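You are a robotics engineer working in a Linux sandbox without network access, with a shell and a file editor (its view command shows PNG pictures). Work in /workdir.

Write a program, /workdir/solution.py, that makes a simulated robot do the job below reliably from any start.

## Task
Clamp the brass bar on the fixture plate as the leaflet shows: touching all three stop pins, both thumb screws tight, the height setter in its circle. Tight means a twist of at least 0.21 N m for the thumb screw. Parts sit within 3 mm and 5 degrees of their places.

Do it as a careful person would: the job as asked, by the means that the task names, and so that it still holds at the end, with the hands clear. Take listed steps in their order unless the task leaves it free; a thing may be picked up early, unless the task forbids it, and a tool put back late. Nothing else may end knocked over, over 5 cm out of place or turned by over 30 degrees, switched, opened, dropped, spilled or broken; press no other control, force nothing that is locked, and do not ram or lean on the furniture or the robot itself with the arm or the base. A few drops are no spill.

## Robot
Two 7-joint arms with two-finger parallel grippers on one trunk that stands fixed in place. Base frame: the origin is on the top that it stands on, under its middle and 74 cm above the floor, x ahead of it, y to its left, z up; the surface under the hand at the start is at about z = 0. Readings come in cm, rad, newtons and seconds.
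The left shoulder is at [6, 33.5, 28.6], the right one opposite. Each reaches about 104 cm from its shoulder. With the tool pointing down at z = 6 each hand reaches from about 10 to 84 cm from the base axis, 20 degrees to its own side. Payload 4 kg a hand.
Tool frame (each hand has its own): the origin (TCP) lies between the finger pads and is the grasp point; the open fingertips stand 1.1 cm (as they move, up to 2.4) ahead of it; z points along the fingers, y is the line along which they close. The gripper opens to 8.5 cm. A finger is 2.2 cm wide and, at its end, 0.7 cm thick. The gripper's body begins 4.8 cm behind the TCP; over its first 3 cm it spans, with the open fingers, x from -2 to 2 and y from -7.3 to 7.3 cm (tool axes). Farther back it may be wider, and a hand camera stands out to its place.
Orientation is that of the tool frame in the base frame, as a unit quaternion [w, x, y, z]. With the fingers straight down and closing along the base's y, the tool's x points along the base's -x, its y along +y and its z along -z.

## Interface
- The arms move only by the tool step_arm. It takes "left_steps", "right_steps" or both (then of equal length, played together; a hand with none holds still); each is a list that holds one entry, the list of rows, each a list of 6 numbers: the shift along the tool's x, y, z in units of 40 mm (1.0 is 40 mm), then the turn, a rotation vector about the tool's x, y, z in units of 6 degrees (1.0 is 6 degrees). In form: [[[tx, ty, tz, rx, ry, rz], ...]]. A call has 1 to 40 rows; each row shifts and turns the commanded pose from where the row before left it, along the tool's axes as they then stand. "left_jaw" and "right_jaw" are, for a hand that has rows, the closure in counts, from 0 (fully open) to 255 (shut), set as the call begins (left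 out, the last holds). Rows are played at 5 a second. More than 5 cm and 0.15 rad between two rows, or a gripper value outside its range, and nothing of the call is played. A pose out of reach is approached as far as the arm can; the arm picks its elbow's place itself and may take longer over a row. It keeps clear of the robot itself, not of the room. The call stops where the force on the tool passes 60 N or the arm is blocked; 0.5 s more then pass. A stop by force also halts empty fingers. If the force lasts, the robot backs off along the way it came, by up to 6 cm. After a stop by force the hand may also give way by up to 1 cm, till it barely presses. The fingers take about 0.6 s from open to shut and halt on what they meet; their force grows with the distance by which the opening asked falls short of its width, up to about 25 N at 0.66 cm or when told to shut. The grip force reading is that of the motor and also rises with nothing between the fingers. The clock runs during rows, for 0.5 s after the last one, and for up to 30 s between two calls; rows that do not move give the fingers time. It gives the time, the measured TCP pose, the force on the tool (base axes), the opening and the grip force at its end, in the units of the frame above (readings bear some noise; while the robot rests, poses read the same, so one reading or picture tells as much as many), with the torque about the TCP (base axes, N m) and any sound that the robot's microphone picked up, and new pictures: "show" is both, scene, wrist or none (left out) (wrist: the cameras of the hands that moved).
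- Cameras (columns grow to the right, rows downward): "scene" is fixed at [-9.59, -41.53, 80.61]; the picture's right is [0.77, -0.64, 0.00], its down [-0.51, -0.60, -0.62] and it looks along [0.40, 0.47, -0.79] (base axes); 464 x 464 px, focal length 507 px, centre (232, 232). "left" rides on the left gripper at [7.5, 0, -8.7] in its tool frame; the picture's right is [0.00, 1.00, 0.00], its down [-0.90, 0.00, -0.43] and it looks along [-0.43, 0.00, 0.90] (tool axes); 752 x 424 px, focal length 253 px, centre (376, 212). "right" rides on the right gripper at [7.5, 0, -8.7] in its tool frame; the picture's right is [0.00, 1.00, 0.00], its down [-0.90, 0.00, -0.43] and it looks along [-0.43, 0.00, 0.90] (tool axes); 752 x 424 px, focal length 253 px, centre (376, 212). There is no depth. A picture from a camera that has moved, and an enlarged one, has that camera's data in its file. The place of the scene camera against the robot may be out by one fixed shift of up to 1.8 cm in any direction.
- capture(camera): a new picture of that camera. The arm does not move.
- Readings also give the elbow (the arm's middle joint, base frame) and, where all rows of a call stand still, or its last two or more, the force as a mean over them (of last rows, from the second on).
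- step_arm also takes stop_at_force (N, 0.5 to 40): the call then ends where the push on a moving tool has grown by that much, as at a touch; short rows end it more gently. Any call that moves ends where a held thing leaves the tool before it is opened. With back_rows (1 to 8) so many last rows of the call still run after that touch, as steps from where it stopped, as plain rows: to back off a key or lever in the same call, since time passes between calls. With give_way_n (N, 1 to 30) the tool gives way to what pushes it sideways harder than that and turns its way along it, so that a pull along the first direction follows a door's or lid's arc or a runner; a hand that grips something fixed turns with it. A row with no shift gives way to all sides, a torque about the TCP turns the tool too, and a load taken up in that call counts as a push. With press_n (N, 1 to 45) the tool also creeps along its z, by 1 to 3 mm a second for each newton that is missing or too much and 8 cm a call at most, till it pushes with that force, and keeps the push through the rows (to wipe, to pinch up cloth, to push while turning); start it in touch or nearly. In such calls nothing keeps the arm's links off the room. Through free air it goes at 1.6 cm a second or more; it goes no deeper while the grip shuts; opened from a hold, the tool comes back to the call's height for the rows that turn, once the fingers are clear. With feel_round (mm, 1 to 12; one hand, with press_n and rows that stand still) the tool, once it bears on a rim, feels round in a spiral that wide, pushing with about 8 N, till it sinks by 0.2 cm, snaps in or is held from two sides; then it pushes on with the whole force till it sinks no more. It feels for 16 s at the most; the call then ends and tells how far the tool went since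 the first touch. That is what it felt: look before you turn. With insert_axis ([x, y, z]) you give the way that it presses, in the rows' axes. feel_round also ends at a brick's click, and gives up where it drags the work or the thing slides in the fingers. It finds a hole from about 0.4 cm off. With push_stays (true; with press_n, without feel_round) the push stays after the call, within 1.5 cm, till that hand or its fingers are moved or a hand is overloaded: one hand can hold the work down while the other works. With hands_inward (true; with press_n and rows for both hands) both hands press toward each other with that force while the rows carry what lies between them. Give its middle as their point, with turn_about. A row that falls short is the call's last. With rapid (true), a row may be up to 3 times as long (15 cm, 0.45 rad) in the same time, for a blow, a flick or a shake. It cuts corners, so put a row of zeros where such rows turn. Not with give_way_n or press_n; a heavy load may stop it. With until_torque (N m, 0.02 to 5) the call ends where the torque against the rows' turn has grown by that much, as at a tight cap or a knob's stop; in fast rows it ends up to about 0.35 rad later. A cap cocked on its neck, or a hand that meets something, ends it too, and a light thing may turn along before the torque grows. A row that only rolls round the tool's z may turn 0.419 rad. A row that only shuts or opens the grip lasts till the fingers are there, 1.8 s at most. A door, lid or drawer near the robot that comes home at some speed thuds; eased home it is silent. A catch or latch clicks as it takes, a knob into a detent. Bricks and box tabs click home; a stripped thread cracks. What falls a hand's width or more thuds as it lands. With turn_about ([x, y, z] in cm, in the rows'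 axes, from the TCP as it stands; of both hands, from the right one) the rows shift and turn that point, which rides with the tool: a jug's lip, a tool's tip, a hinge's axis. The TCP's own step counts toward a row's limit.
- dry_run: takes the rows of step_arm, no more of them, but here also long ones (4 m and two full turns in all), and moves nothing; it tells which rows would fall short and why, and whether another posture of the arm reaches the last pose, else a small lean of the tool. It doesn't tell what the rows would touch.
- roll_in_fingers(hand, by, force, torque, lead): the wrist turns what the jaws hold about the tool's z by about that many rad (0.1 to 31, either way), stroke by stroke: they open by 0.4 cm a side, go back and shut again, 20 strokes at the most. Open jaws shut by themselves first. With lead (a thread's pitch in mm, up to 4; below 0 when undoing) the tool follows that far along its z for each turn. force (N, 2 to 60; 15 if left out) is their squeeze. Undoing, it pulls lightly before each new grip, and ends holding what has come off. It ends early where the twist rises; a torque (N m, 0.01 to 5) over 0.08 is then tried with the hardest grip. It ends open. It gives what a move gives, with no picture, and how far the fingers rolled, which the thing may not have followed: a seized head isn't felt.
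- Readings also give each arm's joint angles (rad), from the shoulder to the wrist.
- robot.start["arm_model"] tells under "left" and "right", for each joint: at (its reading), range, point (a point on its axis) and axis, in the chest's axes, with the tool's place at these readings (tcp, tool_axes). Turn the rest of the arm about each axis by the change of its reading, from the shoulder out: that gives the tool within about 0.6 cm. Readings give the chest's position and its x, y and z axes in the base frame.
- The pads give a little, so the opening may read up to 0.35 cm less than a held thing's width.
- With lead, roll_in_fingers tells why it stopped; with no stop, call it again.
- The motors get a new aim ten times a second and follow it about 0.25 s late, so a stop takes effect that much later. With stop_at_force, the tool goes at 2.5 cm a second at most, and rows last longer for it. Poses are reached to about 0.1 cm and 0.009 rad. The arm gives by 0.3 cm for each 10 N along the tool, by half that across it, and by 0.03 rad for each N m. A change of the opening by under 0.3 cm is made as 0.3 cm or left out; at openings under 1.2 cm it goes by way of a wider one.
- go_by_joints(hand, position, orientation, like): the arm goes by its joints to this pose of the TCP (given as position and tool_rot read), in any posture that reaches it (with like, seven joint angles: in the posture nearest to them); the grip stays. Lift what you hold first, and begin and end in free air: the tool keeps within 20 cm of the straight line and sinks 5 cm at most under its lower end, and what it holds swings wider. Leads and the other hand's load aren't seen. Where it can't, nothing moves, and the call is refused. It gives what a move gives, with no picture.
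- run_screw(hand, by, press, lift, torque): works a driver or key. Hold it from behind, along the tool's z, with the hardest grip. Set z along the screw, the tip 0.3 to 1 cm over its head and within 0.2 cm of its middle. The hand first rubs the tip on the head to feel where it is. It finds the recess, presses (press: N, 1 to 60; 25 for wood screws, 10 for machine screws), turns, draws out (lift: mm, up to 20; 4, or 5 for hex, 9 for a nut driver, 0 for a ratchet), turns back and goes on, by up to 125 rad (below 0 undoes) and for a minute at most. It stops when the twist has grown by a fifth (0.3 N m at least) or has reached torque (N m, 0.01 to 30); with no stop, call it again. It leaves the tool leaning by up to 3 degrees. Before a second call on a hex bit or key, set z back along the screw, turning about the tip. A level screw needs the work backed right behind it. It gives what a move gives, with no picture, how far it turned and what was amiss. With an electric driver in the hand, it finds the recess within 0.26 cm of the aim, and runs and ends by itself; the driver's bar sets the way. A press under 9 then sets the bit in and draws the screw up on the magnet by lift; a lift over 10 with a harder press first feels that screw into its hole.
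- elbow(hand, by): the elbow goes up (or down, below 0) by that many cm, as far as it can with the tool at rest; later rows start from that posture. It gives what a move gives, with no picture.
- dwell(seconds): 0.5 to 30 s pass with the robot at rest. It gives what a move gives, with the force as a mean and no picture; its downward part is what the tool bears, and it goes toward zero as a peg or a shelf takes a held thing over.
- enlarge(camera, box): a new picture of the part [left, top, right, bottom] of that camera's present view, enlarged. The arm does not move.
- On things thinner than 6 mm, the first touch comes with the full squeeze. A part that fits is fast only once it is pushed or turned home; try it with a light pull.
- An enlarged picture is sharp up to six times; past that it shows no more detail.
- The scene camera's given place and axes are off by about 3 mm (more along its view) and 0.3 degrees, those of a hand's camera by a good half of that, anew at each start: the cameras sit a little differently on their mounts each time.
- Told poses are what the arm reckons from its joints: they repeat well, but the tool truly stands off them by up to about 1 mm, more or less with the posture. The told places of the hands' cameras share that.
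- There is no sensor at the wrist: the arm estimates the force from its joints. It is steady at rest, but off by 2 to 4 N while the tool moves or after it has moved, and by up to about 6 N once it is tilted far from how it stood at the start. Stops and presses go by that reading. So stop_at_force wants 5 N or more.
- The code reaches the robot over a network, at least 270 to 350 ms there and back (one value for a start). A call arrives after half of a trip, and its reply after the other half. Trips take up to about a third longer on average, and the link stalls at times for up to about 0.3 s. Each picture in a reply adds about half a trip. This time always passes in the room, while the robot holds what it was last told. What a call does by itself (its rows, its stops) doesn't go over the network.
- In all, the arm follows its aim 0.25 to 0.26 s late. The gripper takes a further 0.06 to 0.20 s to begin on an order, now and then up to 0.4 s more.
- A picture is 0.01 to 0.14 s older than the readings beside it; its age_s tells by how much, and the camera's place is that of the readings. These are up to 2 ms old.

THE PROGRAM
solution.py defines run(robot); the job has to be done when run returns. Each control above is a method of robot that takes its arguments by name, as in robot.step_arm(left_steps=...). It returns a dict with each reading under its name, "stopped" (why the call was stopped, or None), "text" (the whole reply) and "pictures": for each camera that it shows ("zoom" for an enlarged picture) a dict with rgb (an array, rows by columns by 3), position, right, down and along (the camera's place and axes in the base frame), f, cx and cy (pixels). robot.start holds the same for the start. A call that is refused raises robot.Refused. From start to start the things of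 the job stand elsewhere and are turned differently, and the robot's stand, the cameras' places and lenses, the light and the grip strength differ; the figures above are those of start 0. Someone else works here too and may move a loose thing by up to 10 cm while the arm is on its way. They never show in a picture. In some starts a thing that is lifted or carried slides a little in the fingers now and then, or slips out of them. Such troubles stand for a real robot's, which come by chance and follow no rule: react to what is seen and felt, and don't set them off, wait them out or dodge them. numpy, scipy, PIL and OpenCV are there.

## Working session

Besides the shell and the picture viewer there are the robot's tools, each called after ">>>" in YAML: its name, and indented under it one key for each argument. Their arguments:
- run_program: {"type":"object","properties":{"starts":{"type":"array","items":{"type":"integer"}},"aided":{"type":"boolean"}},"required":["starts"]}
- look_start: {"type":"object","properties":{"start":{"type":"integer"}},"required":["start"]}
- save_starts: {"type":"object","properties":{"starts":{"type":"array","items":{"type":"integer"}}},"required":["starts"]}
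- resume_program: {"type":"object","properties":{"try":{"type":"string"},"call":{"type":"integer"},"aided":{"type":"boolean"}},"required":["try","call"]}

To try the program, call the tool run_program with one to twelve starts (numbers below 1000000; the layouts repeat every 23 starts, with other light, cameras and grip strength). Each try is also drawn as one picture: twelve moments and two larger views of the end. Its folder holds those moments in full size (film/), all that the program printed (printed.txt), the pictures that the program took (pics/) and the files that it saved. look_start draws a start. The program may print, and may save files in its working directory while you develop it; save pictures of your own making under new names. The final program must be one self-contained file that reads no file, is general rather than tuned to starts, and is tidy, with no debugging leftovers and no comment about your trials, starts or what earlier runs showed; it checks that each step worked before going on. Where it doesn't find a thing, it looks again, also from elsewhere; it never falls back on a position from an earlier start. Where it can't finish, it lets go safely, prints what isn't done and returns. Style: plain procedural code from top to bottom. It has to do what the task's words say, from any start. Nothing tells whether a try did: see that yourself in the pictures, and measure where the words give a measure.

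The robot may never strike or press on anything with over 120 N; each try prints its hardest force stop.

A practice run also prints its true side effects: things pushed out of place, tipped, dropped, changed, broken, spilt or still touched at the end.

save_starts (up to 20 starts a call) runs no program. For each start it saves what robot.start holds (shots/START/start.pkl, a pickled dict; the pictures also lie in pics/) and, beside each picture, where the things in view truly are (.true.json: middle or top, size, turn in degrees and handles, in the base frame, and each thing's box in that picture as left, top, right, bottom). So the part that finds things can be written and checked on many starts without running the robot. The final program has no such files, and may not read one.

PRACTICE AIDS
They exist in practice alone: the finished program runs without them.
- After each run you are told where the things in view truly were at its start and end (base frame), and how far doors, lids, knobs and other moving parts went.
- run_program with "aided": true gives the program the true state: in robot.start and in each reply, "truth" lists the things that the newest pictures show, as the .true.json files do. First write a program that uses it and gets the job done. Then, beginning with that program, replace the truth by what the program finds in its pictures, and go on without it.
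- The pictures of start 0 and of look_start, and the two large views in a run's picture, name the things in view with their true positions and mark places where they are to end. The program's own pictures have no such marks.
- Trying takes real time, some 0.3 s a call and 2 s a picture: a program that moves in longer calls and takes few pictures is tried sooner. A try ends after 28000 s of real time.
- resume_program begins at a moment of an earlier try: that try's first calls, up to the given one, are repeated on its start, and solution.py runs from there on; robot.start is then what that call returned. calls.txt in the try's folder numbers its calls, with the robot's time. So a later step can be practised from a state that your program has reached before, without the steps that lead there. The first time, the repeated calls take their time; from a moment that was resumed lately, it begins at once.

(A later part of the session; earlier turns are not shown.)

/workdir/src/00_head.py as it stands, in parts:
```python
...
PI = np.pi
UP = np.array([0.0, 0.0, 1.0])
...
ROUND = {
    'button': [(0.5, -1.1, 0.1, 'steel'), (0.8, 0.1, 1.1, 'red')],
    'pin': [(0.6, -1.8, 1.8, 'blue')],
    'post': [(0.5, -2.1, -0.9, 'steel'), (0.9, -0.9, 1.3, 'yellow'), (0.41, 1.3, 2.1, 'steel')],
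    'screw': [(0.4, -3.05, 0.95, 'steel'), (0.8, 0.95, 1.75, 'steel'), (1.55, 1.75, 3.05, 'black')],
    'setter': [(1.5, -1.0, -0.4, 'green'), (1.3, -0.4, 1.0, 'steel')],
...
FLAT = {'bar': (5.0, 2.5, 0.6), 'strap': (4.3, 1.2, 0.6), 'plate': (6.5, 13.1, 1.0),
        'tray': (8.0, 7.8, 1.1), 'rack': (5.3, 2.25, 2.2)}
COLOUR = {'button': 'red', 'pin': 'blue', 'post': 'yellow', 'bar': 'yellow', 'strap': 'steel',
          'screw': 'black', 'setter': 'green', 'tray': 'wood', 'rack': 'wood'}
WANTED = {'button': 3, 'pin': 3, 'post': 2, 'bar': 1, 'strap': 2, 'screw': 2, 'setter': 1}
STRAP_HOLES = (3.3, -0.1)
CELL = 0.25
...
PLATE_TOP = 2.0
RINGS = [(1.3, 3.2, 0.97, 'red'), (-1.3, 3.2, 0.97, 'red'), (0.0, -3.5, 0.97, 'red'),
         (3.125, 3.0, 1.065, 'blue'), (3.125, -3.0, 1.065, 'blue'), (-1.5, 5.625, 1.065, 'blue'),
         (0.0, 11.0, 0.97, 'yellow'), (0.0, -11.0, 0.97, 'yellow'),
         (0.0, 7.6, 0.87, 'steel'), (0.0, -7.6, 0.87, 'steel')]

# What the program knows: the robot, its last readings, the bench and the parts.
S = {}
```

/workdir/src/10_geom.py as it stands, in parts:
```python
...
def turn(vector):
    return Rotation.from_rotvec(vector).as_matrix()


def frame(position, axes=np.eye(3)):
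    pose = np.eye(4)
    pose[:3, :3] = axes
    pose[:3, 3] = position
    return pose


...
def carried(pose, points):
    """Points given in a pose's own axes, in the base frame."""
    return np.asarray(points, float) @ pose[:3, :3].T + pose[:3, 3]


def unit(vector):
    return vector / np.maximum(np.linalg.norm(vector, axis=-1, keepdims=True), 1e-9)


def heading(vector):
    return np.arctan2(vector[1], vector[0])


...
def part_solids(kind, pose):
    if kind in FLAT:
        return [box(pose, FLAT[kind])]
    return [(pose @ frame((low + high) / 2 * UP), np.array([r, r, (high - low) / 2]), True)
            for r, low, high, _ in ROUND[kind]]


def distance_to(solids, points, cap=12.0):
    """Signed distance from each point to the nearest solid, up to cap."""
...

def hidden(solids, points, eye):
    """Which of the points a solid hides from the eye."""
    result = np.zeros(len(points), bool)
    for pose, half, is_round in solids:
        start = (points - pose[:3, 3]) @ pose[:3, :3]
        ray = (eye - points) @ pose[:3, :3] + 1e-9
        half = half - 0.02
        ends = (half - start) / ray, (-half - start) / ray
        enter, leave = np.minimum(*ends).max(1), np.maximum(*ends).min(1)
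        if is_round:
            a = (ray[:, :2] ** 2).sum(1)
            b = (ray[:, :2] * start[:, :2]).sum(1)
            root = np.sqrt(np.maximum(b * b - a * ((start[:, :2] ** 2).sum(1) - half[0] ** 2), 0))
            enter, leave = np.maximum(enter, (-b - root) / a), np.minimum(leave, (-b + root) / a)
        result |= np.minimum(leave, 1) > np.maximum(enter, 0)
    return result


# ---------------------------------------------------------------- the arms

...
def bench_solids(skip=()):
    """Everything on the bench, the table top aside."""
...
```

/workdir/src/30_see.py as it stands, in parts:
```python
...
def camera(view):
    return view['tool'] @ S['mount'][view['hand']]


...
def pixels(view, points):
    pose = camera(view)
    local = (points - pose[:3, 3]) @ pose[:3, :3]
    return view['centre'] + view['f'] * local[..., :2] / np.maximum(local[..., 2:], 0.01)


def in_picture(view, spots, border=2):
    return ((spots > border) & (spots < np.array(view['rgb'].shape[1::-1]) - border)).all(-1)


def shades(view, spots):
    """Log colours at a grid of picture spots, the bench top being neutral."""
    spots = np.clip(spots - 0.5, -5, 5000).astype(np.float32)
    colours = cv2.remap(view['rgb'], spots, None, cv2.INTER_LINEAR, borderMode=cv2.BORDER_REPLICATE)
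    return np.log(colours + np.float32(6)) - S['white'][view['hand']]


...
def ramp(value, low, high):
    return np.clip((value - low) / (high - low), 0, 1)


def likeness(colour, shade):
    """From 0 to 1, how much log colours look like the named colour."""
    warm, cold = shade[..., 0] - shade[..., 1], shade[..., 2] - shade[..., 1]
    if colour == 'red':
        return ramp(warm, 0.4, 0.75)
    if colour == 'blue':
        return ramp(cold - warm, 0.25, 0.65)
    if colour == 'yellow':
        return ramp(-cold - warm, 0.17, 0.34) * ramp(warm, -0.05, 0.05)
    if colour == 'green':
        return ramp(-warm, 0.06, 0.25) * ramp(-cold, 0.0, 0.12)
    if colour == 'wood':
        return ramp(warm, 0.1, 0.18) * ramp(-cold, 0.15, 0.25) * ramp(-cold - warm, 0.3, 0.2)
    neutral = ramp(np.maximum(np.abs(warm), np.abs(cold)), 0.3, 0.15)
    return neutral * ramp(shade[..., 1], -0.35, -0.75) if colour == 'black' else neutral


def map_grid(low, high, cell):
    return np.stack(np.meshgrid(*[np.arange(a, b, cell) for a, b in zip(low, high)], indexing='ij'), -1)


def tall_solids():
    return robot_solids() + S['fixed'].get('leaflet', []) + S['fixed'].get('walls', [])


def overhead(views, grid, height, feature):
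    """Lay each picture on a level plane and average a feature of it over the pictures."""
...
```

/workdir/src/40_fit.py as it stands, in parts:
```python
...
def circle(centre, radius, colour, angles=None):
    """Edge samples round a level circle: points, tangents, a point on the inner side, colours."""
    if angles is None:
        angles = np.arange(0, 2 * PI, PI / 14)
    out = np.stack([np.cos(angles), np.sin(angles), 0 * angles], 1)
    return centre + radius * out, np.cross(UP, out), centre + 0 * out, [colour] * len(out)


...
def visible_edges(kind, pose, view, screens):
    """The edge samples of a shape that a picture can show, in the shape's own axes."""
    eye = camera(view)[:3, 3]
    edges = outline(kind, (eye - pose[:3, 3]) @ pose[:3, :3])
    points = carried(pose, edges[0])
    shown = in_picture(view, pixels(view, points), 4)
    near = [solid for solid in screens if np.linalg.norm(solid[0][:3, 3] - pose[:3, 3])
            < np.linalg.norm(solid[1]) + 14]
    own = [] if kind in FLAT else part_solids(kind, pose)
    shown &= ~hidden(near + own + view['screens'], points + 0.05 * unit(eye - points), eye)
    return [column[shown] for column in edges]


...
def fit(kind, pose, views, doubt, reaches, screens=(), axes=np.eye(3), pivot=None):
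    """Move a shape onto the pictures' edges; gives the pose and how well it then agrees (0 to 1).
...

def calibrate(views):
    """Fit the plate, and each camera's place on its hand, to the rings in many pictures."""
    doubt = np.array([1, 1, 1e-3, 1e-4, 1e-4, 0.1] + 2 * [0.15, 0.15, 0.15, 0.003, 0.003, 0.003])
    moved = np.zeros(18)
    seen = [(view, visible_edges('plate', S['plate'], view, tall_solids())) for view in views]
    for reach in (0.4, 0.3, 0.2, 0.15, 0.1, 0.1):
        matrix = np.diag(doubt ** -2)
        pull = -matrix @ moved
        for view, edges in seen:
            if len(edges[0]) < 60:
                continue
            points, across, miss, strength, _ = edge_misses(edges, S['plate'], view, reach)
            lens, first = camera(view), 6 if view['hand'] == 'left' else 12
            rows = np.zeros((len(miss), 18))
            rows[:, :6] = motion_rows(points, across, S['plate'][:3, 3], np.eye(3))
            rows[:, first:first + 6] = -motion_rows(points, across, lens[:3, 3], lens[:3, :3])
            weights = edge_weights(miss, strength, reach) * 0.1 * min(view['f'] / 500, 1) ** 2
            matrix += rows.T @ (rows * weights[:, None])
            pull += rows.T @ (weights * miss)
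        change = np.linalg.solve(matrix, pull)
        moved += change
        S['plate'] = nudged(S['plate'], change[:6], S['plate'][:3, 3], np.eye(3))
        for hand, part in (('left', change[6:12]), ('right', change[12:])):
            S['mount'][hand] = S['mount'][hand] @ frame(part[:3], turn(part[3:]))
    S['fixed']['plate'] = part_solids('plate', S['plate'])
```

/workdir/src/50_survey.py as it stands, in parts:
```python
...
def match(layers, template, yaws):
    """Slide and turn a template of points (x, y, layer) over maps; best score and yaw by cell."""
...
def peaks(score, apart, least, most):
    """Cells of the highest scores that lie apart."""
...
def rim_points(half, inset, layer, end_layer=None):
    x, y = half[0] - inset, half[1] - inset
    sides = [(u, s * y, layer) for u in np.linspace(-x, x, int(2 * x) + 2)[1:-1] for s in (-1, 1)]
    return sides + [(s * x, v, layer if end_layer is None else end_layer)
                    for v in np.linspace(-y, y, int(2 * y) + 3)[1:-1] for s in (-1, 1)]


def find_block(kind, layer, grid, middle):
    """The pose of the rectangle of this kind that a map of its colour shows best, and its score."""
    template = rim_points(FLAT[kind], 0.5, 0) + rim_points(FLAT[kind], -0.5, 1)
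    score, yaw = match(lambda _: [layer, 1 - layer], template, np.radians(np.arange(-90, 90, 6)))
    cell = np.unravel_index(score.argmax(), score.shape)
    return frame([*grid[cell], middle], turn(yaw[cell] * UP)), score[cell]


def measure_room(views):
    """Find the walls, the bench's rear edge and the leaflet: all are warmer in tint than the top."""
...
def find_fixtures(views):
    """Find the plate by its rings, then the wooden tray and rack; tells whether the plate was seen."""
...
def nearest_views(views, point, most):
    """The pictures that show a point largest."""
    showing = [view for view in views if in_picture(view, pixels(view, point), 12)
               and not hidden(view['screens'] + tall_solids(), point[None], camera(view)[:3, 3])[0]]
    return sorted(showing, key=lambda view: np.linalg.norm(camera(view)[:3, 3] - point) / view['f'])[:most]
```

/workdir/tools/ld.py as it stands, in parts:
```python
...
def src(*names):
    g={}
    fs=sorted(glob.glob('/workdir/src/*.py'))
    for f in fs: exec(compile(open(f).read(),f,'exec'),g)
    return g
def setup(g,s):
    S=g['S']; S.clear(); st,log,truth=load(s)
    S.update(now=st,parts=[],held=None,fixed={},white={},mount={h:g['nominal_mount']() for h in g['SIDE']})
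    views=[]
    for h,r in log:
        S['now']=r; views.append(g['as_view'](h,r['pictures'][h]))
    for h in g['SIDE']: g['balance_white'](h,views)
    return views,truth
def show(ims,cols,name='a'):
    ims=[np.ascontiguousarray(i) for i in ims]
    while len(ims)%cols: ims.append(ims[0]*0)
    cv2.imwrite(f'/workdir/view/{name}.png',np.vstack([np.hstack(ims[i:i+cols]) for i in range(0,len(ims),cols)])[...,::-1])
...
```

View /workdir/view/a.png

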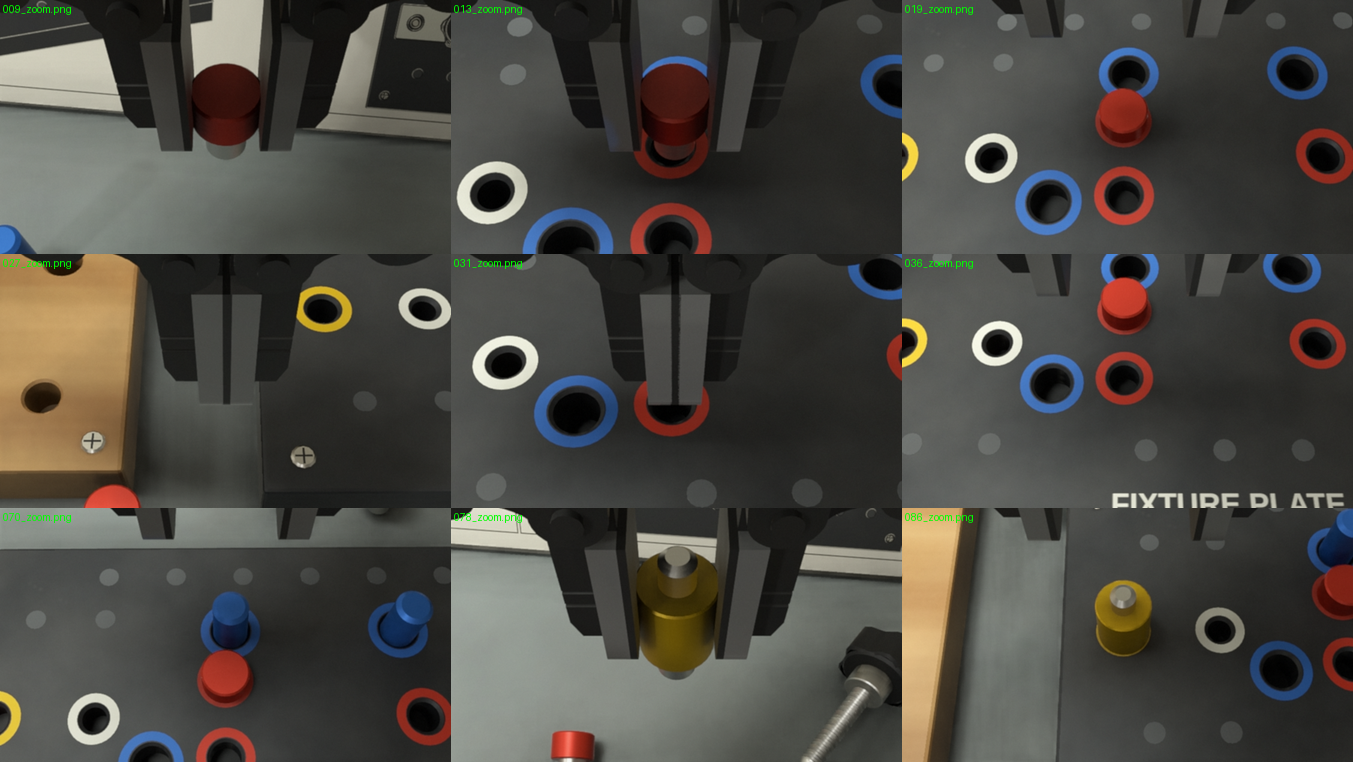

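```bash
cd /workdir; python3 - <<'E'
p='src/50_survey.py'; t=open(p).read()
t=t.replace('''    S['fixed']['plate'] = part_solids('plate', S['plate'])
    S['bench'][1][1]''','''    calibrate(views)
    S['bench'][1][1]''')
open(p,'w').write(t)
p='src/00_head.py'; t=open(p).read()
t=t.replace("STRAP_HOLES =","""# How far from upright each round part can come to rest, and which section the fingers take.
TILTS = {'button': (0, 76, 180), 'pin': (0, 90), 'post': (0, 90, 180), 'screw': (76, 90, 180), 'setter': (0, 180)}
GRIPPED = {'button': 1, 'pin': 0, 'post': 1, 'screw': 2, 'setter': 1}
STRAP_HOLES =""")
open(p,'w').write(t)
E
cat > src/55_parts.py <<'E'
def coloured_section(kind):
    return next(section for section in ROUND[kind] if section[3] == COLOUR[kind])


def surface(kind):
    """Points on the coloured surface of a part, in its own axes."""
    if kind in FLAT:
        x, y, z = FLAT[kind]
        return np.array([(u * x, v * y, z) for u in np.linspace(-0.9, 0.9, 10) for v in (-0.75, 0.75)])
    r, low, high, _ = coloured_section(kind)
    rounds = [(r, low + f * (high - low)) for f in (0.2, 0.5, 0.8)]
    rounds += [(f * r, z) for f in (0.25, 0.65) for z in (low, high)]
    return np.vstack([circle(z * UP, radius, '', np.arange(0, 2 * PI, PI / 5))[0] for radius, z in rounds])


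def colour_fill(kind, pose, views, screens):
    """How much of a part's coloured surface has that colour in the pictures."""
    points, shares = carried(pose, surface(kind)), [np.zeros(1)]
    for view in views:
        eye, spots = camera(view)[:3, 3], pixels(view, points)
        solids = part_solids(kind, pose) + nearby(screens, pose[:3, 3]) + view['screens']
        shown = in_picture(view, spots) & ~hidden(solids, points + 0.03 * unit(eye - points), eye)
        shares.append(likeness(COLOUR[kind], shades(view, spots[None]))[0, shown])
    return float(np.concatenate(shares).mean())


def resting_pose(kind, spot, floor, tilt, yaw):
    """A part at rest on a floor, tipped toward yaw, with its coloured section over a spot."""
    if kind in FLAT:
        return frame([*spot[:2], floor + FLAT[kind][2]], turn(yaw * UP))
    axes = turn(yaw * UP) @ turn([0, tilt, 0])
    height = max(r * np.sin(tilt) - z * np.cos(tilt) for r, *ends, _ in ROUND[kind] for z in ends)
    middle = np.array(spot[:2]) - np.mean(coloured_section(kind)[1:3]) * axes[:2, 2]
    return frame([*middle, floor + height], axes)


def floors_at(kind, spot, solids):
    """The heights at which a part may stand near a spot: on the bench, on a thing or in a hole."""
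    floors = {0.0}
    for pose, half, is_round in solids:
        top = round(pose[2, 3] + half[2], 1)
        gap = distance_to([(pose, half, is_round)], np.array([[*spot[:2], pose[2, 3]]]))[0]
        if not is_round and top < 5 and gap < 1.0:
            floors.add(top)
            if top > 1.9 and kind in SINKS:
                floors.add(top - SINKS[kind])
            if gap < -0.7:
                floors.discard(0.0)
    return sorted(floors)


def settle(kind, pose, views, screens, reaches):
    """Fit a part that rests on its floor; gives its pose and a score from 0 to 1."""
    upright = kind in ROUND and abs(pose[2, 2]) > 0.9
    pivot = carried(pose, np.mean(coloured_section(kind)[1:3]) * UP) if kind in ROUND else None
    pose, agreement = fit(kind, pose, views, (1, 1, 1e-3, 1e-4, 1e-4, 1e-4 if upright else 0.4), reaches,
                          screens, pivot=pivot)
    return pose, agreement * colour_fill(kind, pose, views, screens)


def identify(kind, spot, views, screens, yaw=0.0):
    """Try each way that a part can rest near a spot; gives the best pose and its score."""
    views = nearest_views(views, np.array(spot), 4)
    if not views:
        return None, 0.0
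    if kind in FLAT:
        ways = [(0, yaw), (0, yaw + PI)] if kind == 'strap' else [(0, yaw)]
    else:
        ways = [(tilt, yaw) for tilt in np.radians(TILTS[kind])
                for yaw in (np.arange(0, PI if kind == 'pin' else 2 * PI, PI / 5) if np.sin(tilt) > 0.5 else [0])]
    tries = [settle(kind, resting_pose(kind, spot, floor, *way), views[:2], screens, (0.6, 0.35, 0.2))
             for floor in floors_at(kind, spot, screens) for way in ways]
    tries.sort(key=lambda item: -item[1])
    return max((settle(kind, pose, views, screens, (0.3, 0.2, 0.15, 0.12)) for pose, _ in tries[:4]),
               key=lambda item: item[1])


def strap_features(shade):
    """Edges by direction, and dark spots the size of a strap's holes."""
    light = shade.mean(2)
    dx, dy = np.gradient(cv2.GaussianBlur(light, (0, 0), 0.6))
    soft = 1 / (dx * dx + dy * dy + 0.05 ** 2)
    dark = ramp(cv2.GaussianBlur(light, (0, 0), 3) - cv2.GaussianBlur(light, (0, 0), 0.8), 0, 0.4)
    return np.dstack([dx * dx * soft, dx * dy * soft, dy * dy * soft, dark])


def flat_candidates(kind, views, grid):
    """Places and yaws at which the pictures suggest a bar or a strap."""
    top = 2 * FLAT[kind][2]
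    if kind == 'bar':
        layer = overhead(views, grid, top, lambda shade: likeness('yellow', shade))[0][..., 0]
        pose = find_block(kind, layer, grid, top)[0]
        return [(pose[:3, 3], heading(pose[:3, 0]))]
    xx, xy, yy, dark = np.moveaxis(overhead(views, grid, top, strap_features)[0], 2, 0)

    def layers(yaw):
        c, s = np.cos(yaw), np.sin(yaw)
        along = c * c * xx + 2 * c * s * xy + s * s * yy
        return [xx + yy - 2 * along, 2 * along - xx - yy, dark]

    template = rim_points(FLAT[kind], 0, 0, 1) + [(x, 0, 2) for x in STRAP_HOLES] * 7
    score, yaw = match(layers, template, np.radians(np.arange(-180, 180, 5)))
    fixtures = [solid for name in ('plate', 'tray', 'rack') for solid in S['fixed'].get(name, [])]
    score[distance_to(fixtures + tall_solids(), np.dstack([grid, 0 * score + top])) < 0.8] = 0
    return [(np.array([*grid[cell], top]), yaw[cell]) for cell in peaks(score, 2.0, 0.25, 5)]


def round_candidates(kinds, views, grid):
    """For each kind, the places at which the pictures agree on its colour."""
    heights = (0.6, 1.6, 2.6, 3.6)
    maps = np.stack([overhead(views, grid, height,
                              lambda shade: np.dstack([likeness(COLOUR[kind], shade) for kind in kinds]))[0]
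                     for height in heights])
    found = {}
    for i, kind in enumerate(kinds):
        size = (0, *[0.5 * coloured_section(kind)[0] / CELL] * 2)
        blobs = ndimage.gaussian_filter(maps[..., i], size)
        if kind == 'screw':
            blobs -= 0.7 * ndimage.gaussian_filter(maps[..., i], 3 * np.array(size))
        for blob, height in zip(blobs, heights):
            points = np.dstack([grid, 0 * blob + height])
            blob[distance_to(bench_solids(), points) < 0.1] = 0
            if kind == 'screw':
                blob[distance_to(S['fixed']['plate'], points - [0, 0, 1.7]) < 0] = 0
        found[kind] = [np.array([*grid[cell], heights[blobs[:, cell[0], cell[1]].argmax()]])
                       for cell in peaks(blobs.max(0), 1.5, 0.08, WANTED[kind] + 4)]
    return found


def missing(kind):
    return WANTED[kind] - sum(part['kind'] == kind for part in S['parts'])


def find_parts(views, low, high):
    """Add the missing parts that the pictures show in this stretch of the bench."""
    grid = map_grid(np.maximum(low, S['bench'][0]), np.minimum(high, S['bench'][1]), CELL)
    for group in (['bar'], ['strap'], list(ROUND)):
        kinds = [kind for kind in group if missing(kind) > 0]
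        if not kinds:
            continue
        spots = round_candidates(kinds, views, grid) if kinds[0] in ROUND else None
        for kind in kinds:
            screens = bench_solids()
            places = [(spot, 0) for spot in spots[kind]] if spots else flat_candidates(kind, views, grid)
            tries = [identify(kind, spot, views, screens, yaw) for spot, yaw in places]
            DEBUG(kind, places, tries)
            for pose, score in sorted(tries, key=lambda item: -item[1]):
                if score > SURE and missing(kind) > 0 and distance_to(bench_solids(), pose[None, :3, 3])[0] > 0.1:
                    S['parts'].append({'kind': kind, 'pose': pose, 'home': None})


E
python3 - <<'E'
p='/workdir/src/40_fit.py'; t=open(p).read()
t=t.replace('''    near = [solid for solid in screens if np.linalg.norm(solid[0][:3, 3] - pose[:3, 3])
            < np.linalg.norm(solid[1]) + 14]
''','')
t=t.replace("hidden(near + own + view['screens']","hidden(nearby(screens, pose[:3, 3]) + own + view['screens']")
open(p,'w').write(t)
p='/workdir/src/10_geom.py'; t=open(p).read()
t=t.replace('''def hidden(''','''def nearby(solids, point, within=12.0):
    return [solid for solid in solids
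            if np.linalg.norm(np.maximum(np.abs((point - solid[0][:3, 3]) @ solid[0][:3, :3]) - solid[1], 0)) < within]


def hidden(''')
open(p,'w').write(t)
p='/workdir/src/00_head.py'; t=open(p).read()
t=t.replace("STRAP_HOLES =","SINKS = {'button': 1.2, 'pin': 1.5, 'post': 1.2}\nSURE = 0.1\nSTRAP_HOLES =")
open(p,'w').write(t)
E
cat >> tools/ld.py <<'E'
NAMES={'rest button':'button','stop pin':'pin','heel post':'post','brass bar':'bar','clamp strap':'strap','thumb screw':'screw','height setter':'setter'}
def tparts(truth): return [dict(t,kind=NAMES[t['name']]) for t in truth if t['name'] in NAMES]
def desc(kind,pose):
    tilt=np.degrees(np.arccos(np.clip(pose[2,2],-1,1)))
    v=pose[:3,0] if kind in('bar','strap') else -pose[:3,2]
    return '%s(%.1f,%.1f,%.1f) t%.0f y%.0f'%(kind,*pose[:3,3],tilt,np.degrees(np.arctan2(v[1],v[0])))
E
cat > /tmp/t3.py <<'E'
import sys,time; sys.path.insert(0,'/workdir/tools')
from ld import *
g=src(); globals().update(g)
verbose=len(sys.argv)<4
for s in map(int,sys.argv[1:]):
    views,truth=setup(g,s); T=tparts(truth)
    measure_room(views); ok=find_fixtures(views); t0=time.time()
    good=[];bad=[]
    def dbg(kind,places,tries):
        for (sp,_),(pose,sc) in zip(places,tries):
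            if pose is None: continue
            t=min([t for t in T if t['kind']==kind],key=lambda t:np.linalg.norm(pose[:3,3]-t['centre'])); e=np.linalg.norm(pose[:3,3]-t['centre'])
            (good if e<1.5 else bad).append((sc,kind))
            if verbose: print('  ',sp.round(1),desc(kind,pose),'%.2f'%sc,'| err %.2f'%e,t['tilt'],t['yaw'])
    g['DEBUG']=dbg
    find_parts(views,(-100,-100),(100,100))
    msg=[]
    for t in T:
        c=[p for p in S['parts'] if p['kind']==t['kind']]
        p=min(c,key=lambda p:np.linalg.norm(p['pose'][:3,3]-t['centre'])) if c else None
        e=np.linalg.norm(p['pose'][:3,3]-t['centre']) if p else 99
        tl=np.degrees(np.arccos(np.clip(p['pose'][2,2],-1,1))) if p else 0
        if t['kind']=='pin' and tl>170: tl=0
        if e>0.3 or abs(tl-t['tilt'])>20: msg.append('%s%s t%d e%.1f got t%.0f'%(t['kind'],t['centre'],t['tilt'],e,tl))
    print(s,'%.0fs'%(time.time()-t0),'worstbad %.2f %s'%max(bad,default=(0,'')),msg)
E
python3 /tmp/t3.py 0
```

```text
   [ 22.5 -18.    1.2] bar(22.3,-18.0,0.6) t0 y83 0.40 | err 0.18 0 -97.0
   [12.5  1.   1.2] strap(12.6,1.2,0.6) t0 y44 0.43 | err 0.11 0 44.0
   [ 38.2 -18.5   1.2] strap(38.2,-18.4,0.6) t0 y23 0.45 | err 0.08 0 23.0
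   [14.8  3.   1.2] strap(14.7,3.1,0.6) t0 y-136 0.34 | err 2.93 0 44.0
   [ 41.2 -17.2   1.2] strap(41.2,-17.2,0.6) t0 y-157 0.35 | err 3.23 0 23.0
   [-10.    2.    1.2] strap(-10.3,1.9,0.6) t0 y91 0.04 | err 22.84 0 44.0
   [19.  21.5  1.6] button(18.9,21.4,1.1) t0 y118 0.43 | err 0.15 0 131.0
   [41.  10.   1.6] button(40.9,9.9,1.1) t0 y7 0.39 | err 0.04 0 30.0
   [26.2  0.5  2.6] button(26.5,0.5,1.9) t0 y-147 0.33 | err 10.19 75 79.0
   [25.   7.   2.6] button(25.2,7.5,2.8) t76 y73 0.28 | err 11.26 75 79.0
   [27.5  7.   2.6] button(27.3,6.9,1.9) t0 y-97 0.39 | err 8.91 75 79.0
   [36.5  4.2  0.6] button(36.6,4.4,1.1) t0 y-100 0.27 | err 0.86 75 79.0
   [-10.   54.    2.6] button(-10.1,54.0,1.1) t0 y6 0.10 | err 43.55 0 131.0
   [36.  14.5  2.6] pin(36.0,14.6,1.8) t0 y158 0.40 | err 0.09 0 34.0
   [40.  17.   2.6] pin(40.1,16.9,1.8) t0 y140 0.37 | err 0.07 0 1.0
   [16.   7.5  2.6] pin(16.1,7.4,1.8) t0 y93 0.37 | err 0.21 0 129.0
   [25.2  9.5  2.6] pin(25.2,9.5,2.3) t0 y73 0.21 | err 9.57 0 129.0
   [28.8  0.8  2.6] pin(28.8,0.8,2.3) t0 y-122 0.35 | err 14.50 0 129.0
   [29.8  7.   2.6] pin(29.8,7.3,2.3) t0 y54 0.24 | err 9.57 0 34.0
   [23.5  9.5  2.6] pin(23.5,9.5,2.6) t90 y-178 0.13 | err 7.88 0 129.0
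   [ 21.2 -21.    1.6] post(20.9,-21.0,2.1) t90 y135 0.12 | err 26.18 0 142.0
   [ 22.  -14.8   1.6] post(21.9,-14.4,0.9) t90 y32 0.12 | err 20.40 0 142.0
   [ 21.8 -16.5   1.6] post(21.5,-16.6,0.9) t90 y-141 0.11 | err 22.31 0 142.0
   [ 21.2 -19.2   1.6] post(20.8,-19.2,0.9) t90 y-179 0.16 | err 24.76 0 142.0
   [ 23.8 -15.    2.6] post(24.2,-15.1,0.9) t90 y6 0.13 | err 19.50 0 142.0
   [ 23.  -18.2   3.6] post(23.1,-18.2,0.9) t90 y2 0.11 | err 22.62 0 142.0
   [  8.2 -39.2   3.6] screw(6.4,-37.7,1.1) t76 y145 0.16 | err 27.96 90 72.0
   [  7.8 -12.2   1.6] screw(8.5,-9.7,1.6) t90 y69 0.35 | err 0.24 90 72.0
   [  6.5 -39.8   0.6] screw(8.4,-38.2,1.6) t90 y38 0.15 | err 28.41 90 72.0
   [39.5 -8.   1.6] screw(37.4,-6.4,1.5) t90 y145 0.28 | err 0.31 90 140.0
   [ -2.5 -58.    2.6] screw(-3.5,-60.5,1.5) t90 y-113 0.12 | err 52.06 90 72.0
   [ 5.5 -3.8  1.6] screw(6.2,-6.0,1.1) t76 y-69 0.13 | err 4.38 90 72.0
   [  9.5 -21.    0.6] setter(9.0,-21.1,1.0) t180 y63 0.07 | err 0.83 0 27.0
   [  9.8 -19.2   2.6] setter(9.7,-19.1,1.0) t180 y-83 0.01 | err 2.93 0 27.0
   [  9.5 -22.8   0.6] setter(9.4,-22.7,1.0) t0 y-45 0.03 | err 1.22 0 27.0
   [  7.8 -20.8   0.6] setter(7.9,-21.2,1.0) t0 y-75 0.05 | err 0.85 0 27.0
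   [ 11.5 -19.8   3.6] setter(11.5,-19.6,1.0) t180 y-113 0.00 | err 3.66 0 27.0
0 15s worstbad 0.39 button ['button[35.8, 4.4, 0.7] t75 e7.5 got t0', 'post[32.2, 18.6, 2.1] t0 e41.2 got t90', 'post[35.8, 0.5, 2.1] t0 e26.2 got t90', 'setter[8.5, -21.8, 1.0] t0 e99.0 got t0', 'screw[37.6, -6.1, 1.6] t90 e0.3 got t90']
```

```bash
cd /workdir; python3 - <<'E'
p='/workdir/src/55_parts.py'; t=open(p).read()
a=t.index("def surface("); b=t.index("def resting_pose(")
t=t[:a]+'''def coloured_middle(kind, pose):
    return carried(pose, np.mean(coloured_section(kind)[1:3]) * UP) if kind in ROUND else pose[:3, 3]


def look_alikes(kind, pose):
    """The solids near a part, itself aside, that have much the same colour."""
    solids = tall_solids() + (S['fixed']['plate'] if kind == 'screw' else [])
    for part in S['parts']:
        alike = part['kind'] == kind or {part['kind'], kind} == {'post', 'bar'}
        if alike and part is not S['held'] and np.linalg.norm(part['pose'][:3, 3] - pose[:3, 3]) > 1.0:
            solids += part_solids(part['kind'], part['pose'])
    return nearby(solids, pose[:3, 3])


def overlap(kind, pose, views, screens):
    """From 0 to 1, how well a part's coloured surface and that colour in the pictures coincide."""
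    solids, middle = part_solids(kind, pose), coloured_middle(kind, pose)
    which = ROUND[kind].index(coloured_section(kind)) if kind in ROUND else 0
    span = np.linalg.norm(solids[which][1][1:] if kind in ROUND else solids[which][1]) + 0.6
    square = span * map_grid((-1, -1), (1.01, 1.01), 0.08).reshape(-1, 2)
    screens, others = nearby(screens, middle), look_alikes(kind, pose)
    rings = np.array([(x, y, r) for x, y, r, colour in RINGS if colour == RING_OF.get(kind)]).reshape(-1, 3)
    both, either = 0.0, 1e-6
    for view in views:
        eye = camera(view)[:3, 3]
        sight = unit(middle - eye)
        aside = unit(np.cross(sight, camera(view)[:3, 1]))
        rays = unit(middle + square @ np.array([aside, np.cross(sight, aside)]) - eye)
        depths = np.array([ray_depths([solid], eye, rays) for solid in solids])
        covered = np.isfinite(depths[which]) & (depths.argmin(0) == which)
        depth = np.minimum(depths.min(0), np.linalg.norm(middle - eye))
        spots = pixels(view, eye + 10 * rays)
        on_plate = carried(np.linalg.inv(S['plate']), eye + rays * (PLATE_TOP - eye[2]) / rays[:, 2:])
        to_rings = np.linalg.norm(on_plate[:, None, :2] - rings[:, :2], axis=2) - rings[:, 2]
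        telling = (in_picture(view, spots) & (ray_depths(screens + view['screens'], eye, rays) > depth - 0.1)
                   & np.isinf(ray_depths(others, eye, rays)) & (np.abs(to_rings + 0.18) > 0.3).all(1))
        alike = likeness(COLOUR[kind], shades(view, spots[None]))[0]
        both += np.minimum(alike, covered)[telling].sum()
        either += max(np.maximum(alike, covered)[telling].sum(), 0.25 * covered.sum())
    return both / either


'''+t[b:]
t=t.replace('''    pivot = carried(pose, np.mean(coloured_section(kind)[1:3]) * UP) if kind in ROUND else None
''','').replace("screens, pivot=pivot)","screens, pivot=coloured_middle(kind, pose))")
t=t.replace("return pose, agreement * colour_fill(kind, pose, views, screens)","return pose, agreement * (1.0 if kind == 'strap' else overlap(kind, pose, views, screens))")
t=t.replace('''        size = (0, *[0.5 * coloured_section(kind)[0] / CELL] * 2)''','''        size = (0, *[(1.1 if kind == 'setter' else 0.5 * coloured_section(kind)[0]) / CELL] * 2)''')
t=t.replace('''        for blob, height in zip(blobs, heights):
            points = np.dstack([grid, 0 * blob + height])
            blob[distance_to(bench_solids(), points) < 0.1] = 0
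''','''        rings = holes_for(kind) if kind in SINKS else []
        for ring in rings:
            blobs[:, np.linalg.norm(grid - ring[:2], axis=2) < 1.7] = 0
        for blob, height in zip(blobs, heights):
            points = np.dstack([grid, 0 * blob + height])
            blob[distance_to(bench_solids(), points, 1.0) < 0.1] = 0
''')
t=t.replace("for cell in peaks(blobs.max(0), 1.5, 0.08, WANTED[kind] + 4)]","""for cell in peaks(blobs.max(0), 1.5, 0.04, WANTED[kind] + 3)]
        found[kind] += [ring + 0.5 * UP for ring in rings
                        if (ring[:2] > grid[0, 0]).all() and (ring[:2] < grid[-1, -1]).all()]""")
t=t.replace('''def missing(kind):''','''def holes_for(kind):
    return [carried(S['plate'], [x, y, PLATE_TOP / 2]) for x, y, _, colour in RINGS if colour == RING_OF[kind]]


def missing(kind):''')
open(p,'w').write(t)

p='/workdir/src/10_geom.py'; t=open(p).read()
a=t.index("def hidden("); b=t.index("# ---------------------------------------------------------------- the arms")
t=t[:a]+'''def ray_depths(solids, eye, rays):
    """How far each ray from the eye runs before it meets a solid, in its own lengths."""
    nearest = np.full(len(rays), np.inf)
    for pose, half, is_round in solids:
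        start, ray = (eye - pose[:3, 3]) @ pose[:3, :3], rays @ pose[:3, :3] + 1e-9
        ends = (half - 0.02 - start) / ray, (0.02 - half - start) / ray
        low, high = np.minimum(*ends).T, np.maximum(*ends).T
        enter, leave = np.maximum.reduce(low), np.minimum.reduce(high)
        if is_round:
            a, b = ray[:, 0] ** 2 + ray[:, 1] ** 2, ray[:, :2] @ start[:2]
            root = np.sqrt(np.maximum(b * b - a * (start[:2] @ start[:2] - (half[0] - 0.02) ** 2), 0))
            enter, leave = np.maximum(enter, (-b - root) / a), np.minimum(leave, (-b + root) / a)
        nearest = np.where((leave > np.maximum(enter, 0)) & (enter < nearest), enter, nearest)
    return nearest


def hidden(solids, points, eye):
    """Which of the points a solid hides from the eye."""
    return ray_depths(solids, eye, points - eye) < 1


'''+t[b:]
open(p,'w').write(t)

p='/workdir/src/00_head.py'; t=open(p).read()
t=t.replace("(0.9, -0.9, 1.3, 'yellow')","(0.9, -0.9, 1.3, 'ochre')").replace("'post': 'yellow', 'bar'","'post': 'ochre', 'bar'")
t=t.replace("\n# What the program knows","RING_OF = {'button': 'red', 'pin': 'blue', 'post': 'yellow', 'screw': 'steel'}\n\n# What the program knows")
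open(p,'w').write(t)
p='/workdir/src/30_see.py'; t=open(p).read()
t=t.replace("    if colour == 'green':","    if colour == 'ochre':\n        return ramp(-cold - warm, 0.45, 0.75) * ramp(warm, -0.05, 0.05)\n    if colour == 'green':")
open(p,'w').write(t)
E
python3 /tmp/t3.py 0
```

```text
   [ 22.5 -18.    1.2] bar(22.3,-18.0,0.6) t0 y83 0.38 | err 0.18 0 -97.0
   [12.5  1.   1.2] strap(12.6,1.2,0.6) t0 y44 0.44 | err 0.11 0 44.0
   [ 38.2 -18.5   1.2] strap(38.2,-18.4,0.6) t0 y23 0.45 | err 0.08 0 23.0
   [14.8  3.   1.2] strap(14.7,3.1,0.6) t0 y-136 0.34 | err 2.93 0 44.0
   [ 41.2 -17.2   1.2] strap(41.2,-17.2,0.6) t0 y-157 0.36 | err 3.23 0 23.0
   [-10.    2.    1.2] strap(-10.3,2.1,0.6) t0 y-89 0.12 | err 22.86 0 44.0
   [19.  21.5  1.6] button(18.9,21.4,1.1) t0 y118 0.47 | err 0.15 0 131.0
   [41.  10.   1.6] button(40.9,9.9,1.1) t0 y7 0.50 | err 0.04 0 30.0
   [36.5  4.2  0.6] button(36.0,4.3,0.8) t76 y-176 0.31 | err 0.24 75 79.0
   [-10.   54.    2.6] button(-10.1,54.0,1.1) t0 y6 0.05 | err 43.55 0 131.0
   [-8.2 54.   3.6] button(-8.3,53.9,1.1) t0 y-83 0.00 | err 42.29 0 131.0
   [-9.5 48.5  2.6] button(-9.4,48.4,1.1) t0 y107 0.02 | err 39.08 0 131.0
   [27.4  7.2  2.5] button(26.5,7.4,1.6) t76 y156 0.24 | err 9.79 75 79.0
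   [24.8  7.2  2.5] button(23.9,7.2,1.6) t76 y176 0.25 | err 12.26 75 79.0
   [26.1  0.5  2.5] button(26.0,0.4,1.9) t0 y-86 0.24 | err 10.63 75 79.0
   [36.  14.5  2.6] pin(36.0,14.6,1.8) t0 y158 0.38 | err 0.09 0 34.0
   [40.  17.   2.6] pin(40.1,16.9,1.8) t0 y140 0.37 | err 0.07 0 1.0
   [16.   7.5  2.6] pin(16.1,7.4,1.8) t0 y93 0.34 | err 0.21 0 129.0
   [25.2  8.   3.6] pin(25.1,8.1,2.6) t90 y-75 0.03 | err 9.28 0 129.0
   [40.  15.2  3.6] pin(40.1,15.8,1.8) t0 y172 0.06 | err 1.14 0 1.0
   [36.  16.2  0.6] pin(35.9,16.2,0.6) t90 y-75 0.02 | err 1.98 0 34.0
   [29.2  7.   2.5] pin(29.4,6.9,2.3) t0 y-170 0.18 | err 10.09 0 34.0
   [29.2  1.   2.5] pin(29.2,1.0,2.3) t0 y-25 0.18 | err 14.80 0 129.0
   [24.6  9.6  2.5] pin(24.7,9.6,2.3) t0 y-103 0.16 | err 9.05 0 129.0
   [32.2 18.5  2.6] post(32.3,18.6,2.1) t0 y-177 0.16 | err 0.10 0 -118.0
   [35.8  0.5  1.6] post(35.8,0.5,2.1) t0 y-20 0.17 | err 0.05 0 142.0
   [32.2 20.2  0.6] post(31.8,20.4,0.9) t90 y138 0.00 | err 2.20 0 -118.0
   [32.2 16.8  3.6] post(32.3,17.1,2.9) t90 y70 0.01 | err 1.71 0 -118.0
   [26.5 -5.2  3.6] post(26.0,-5.2,1.7) t90 y106 0.00 | err 11.36 0 142.0
   [26.1 15.   2.5] post(26.0,15.2,1.7) t90 y113 0.08 | err 7.09 0 -118.0
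   [26.1 -7.   2.5] post(26.1,-7.0,2.9) t0 y48 0.07 | err 12.27 0 142.0
   [  8.2 -39.2   3.6] screw(6.4,-37.7,1.1) t76 y145 0.09 | err 27.96 90 72.0
   [  7.8 -12.2   1.6] screw(8.5,-9.7,1.6) t90 y69 0.23 | err 0.24 90 72.0
   [  6.5 -39.8   0.6] screw(4.8,-38.3,1.1) t76 y150 0.08 | err 28.73 90 72.0
   [39.5 -8.   1.6] screw(37.4,-6.4,1.5) t90 y145 0.22 | err 0.31 90 140.0
   [ -2.5 -58.    2.6] screw(-4.6,-57.9,1.1) t76 y180 0.00 | err 49.77 90 72.0
   [  9.2 -21.    0.6] setter(8.8,-21.6,1.0) t0 y13 0.12 | err 0.34 0 27.0
   [ 10.  -19.2   2.6] setter(9.8,-19.2,1.0) t180 y-33 0.01 | err 2.94 0 27.0
   [  9.5 -22.8   0.6] setter(9.5,-22.4,1.0) t180 y25 0.02 | err 1.13 0 27.0
   [ 11.  -21.    1.6] setter(11.2,-20.9,1.0) t180 y-35 0.01 | err 2.82 0 27.0
0 16s worstbad 0.36 strap ['setter[8.5, -21.8, 1.0] t0 e0.3 got t0', 'screw[37.6, -6.1, 1.6] t90 e0.3 got t90']
```

```bash
cd /workdir; cat >> tools/ld.py <<'E'
def crop(g,view,point,half=3.5,size=220,draw=()):
    c=g['pixels'](view,np.array(point,float)); sc=view['f']/((np.array(point)-g['camera'](view)[:3,3])@g['camera'](view)[:3,2])
    k=size/(2*half*sc); M=np.array([[k,0,size/2-k*(c[0]-.5)],[0,k,size/2-k*(c[1]-.5)]])
    im=cv2.warpAffine(view['rgb'],M,(size,size),flags=cv2.INTER_CUBIC)
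    for kind,pose in draw:
        e=g['visible_edges'](kind,pose,view,[])
        for u in (g['pixels'](view,g['carried'](pose,e[0]))-c)*k+size/2:
            if 0<=u[0]<size and 0<=u[1]<size: im[int(u[1]),int(u[0])]=(0,255,0)
    return np.ascontiguousarray(im[::-1,::-1])
E
cat > /tmp/t4.py <<'E'
import sys,time; sys.path.insert(0,'/workdir/tools')
from ld import *
g=src(); globals().update(g)
views,truth=setup(g,0); measure_room(views); find_fixtures(views)
ims=[]
for p in ([26,7.2,2],[35.8,4.4,.7],[35.8,.5,2],[8.5,-21.8,1],[8.3,-9.8,1.6]):
    vs=nearest_views(views,np.array(p,float),6)
    ims+=[crop(g,v,p) for v in vs]+[np.zeros((220,220,3),np.uint8)]*(6-len(vs))
show(ims,6)
E
python3 /tmp/t4.py
```

```text
(no output)
```

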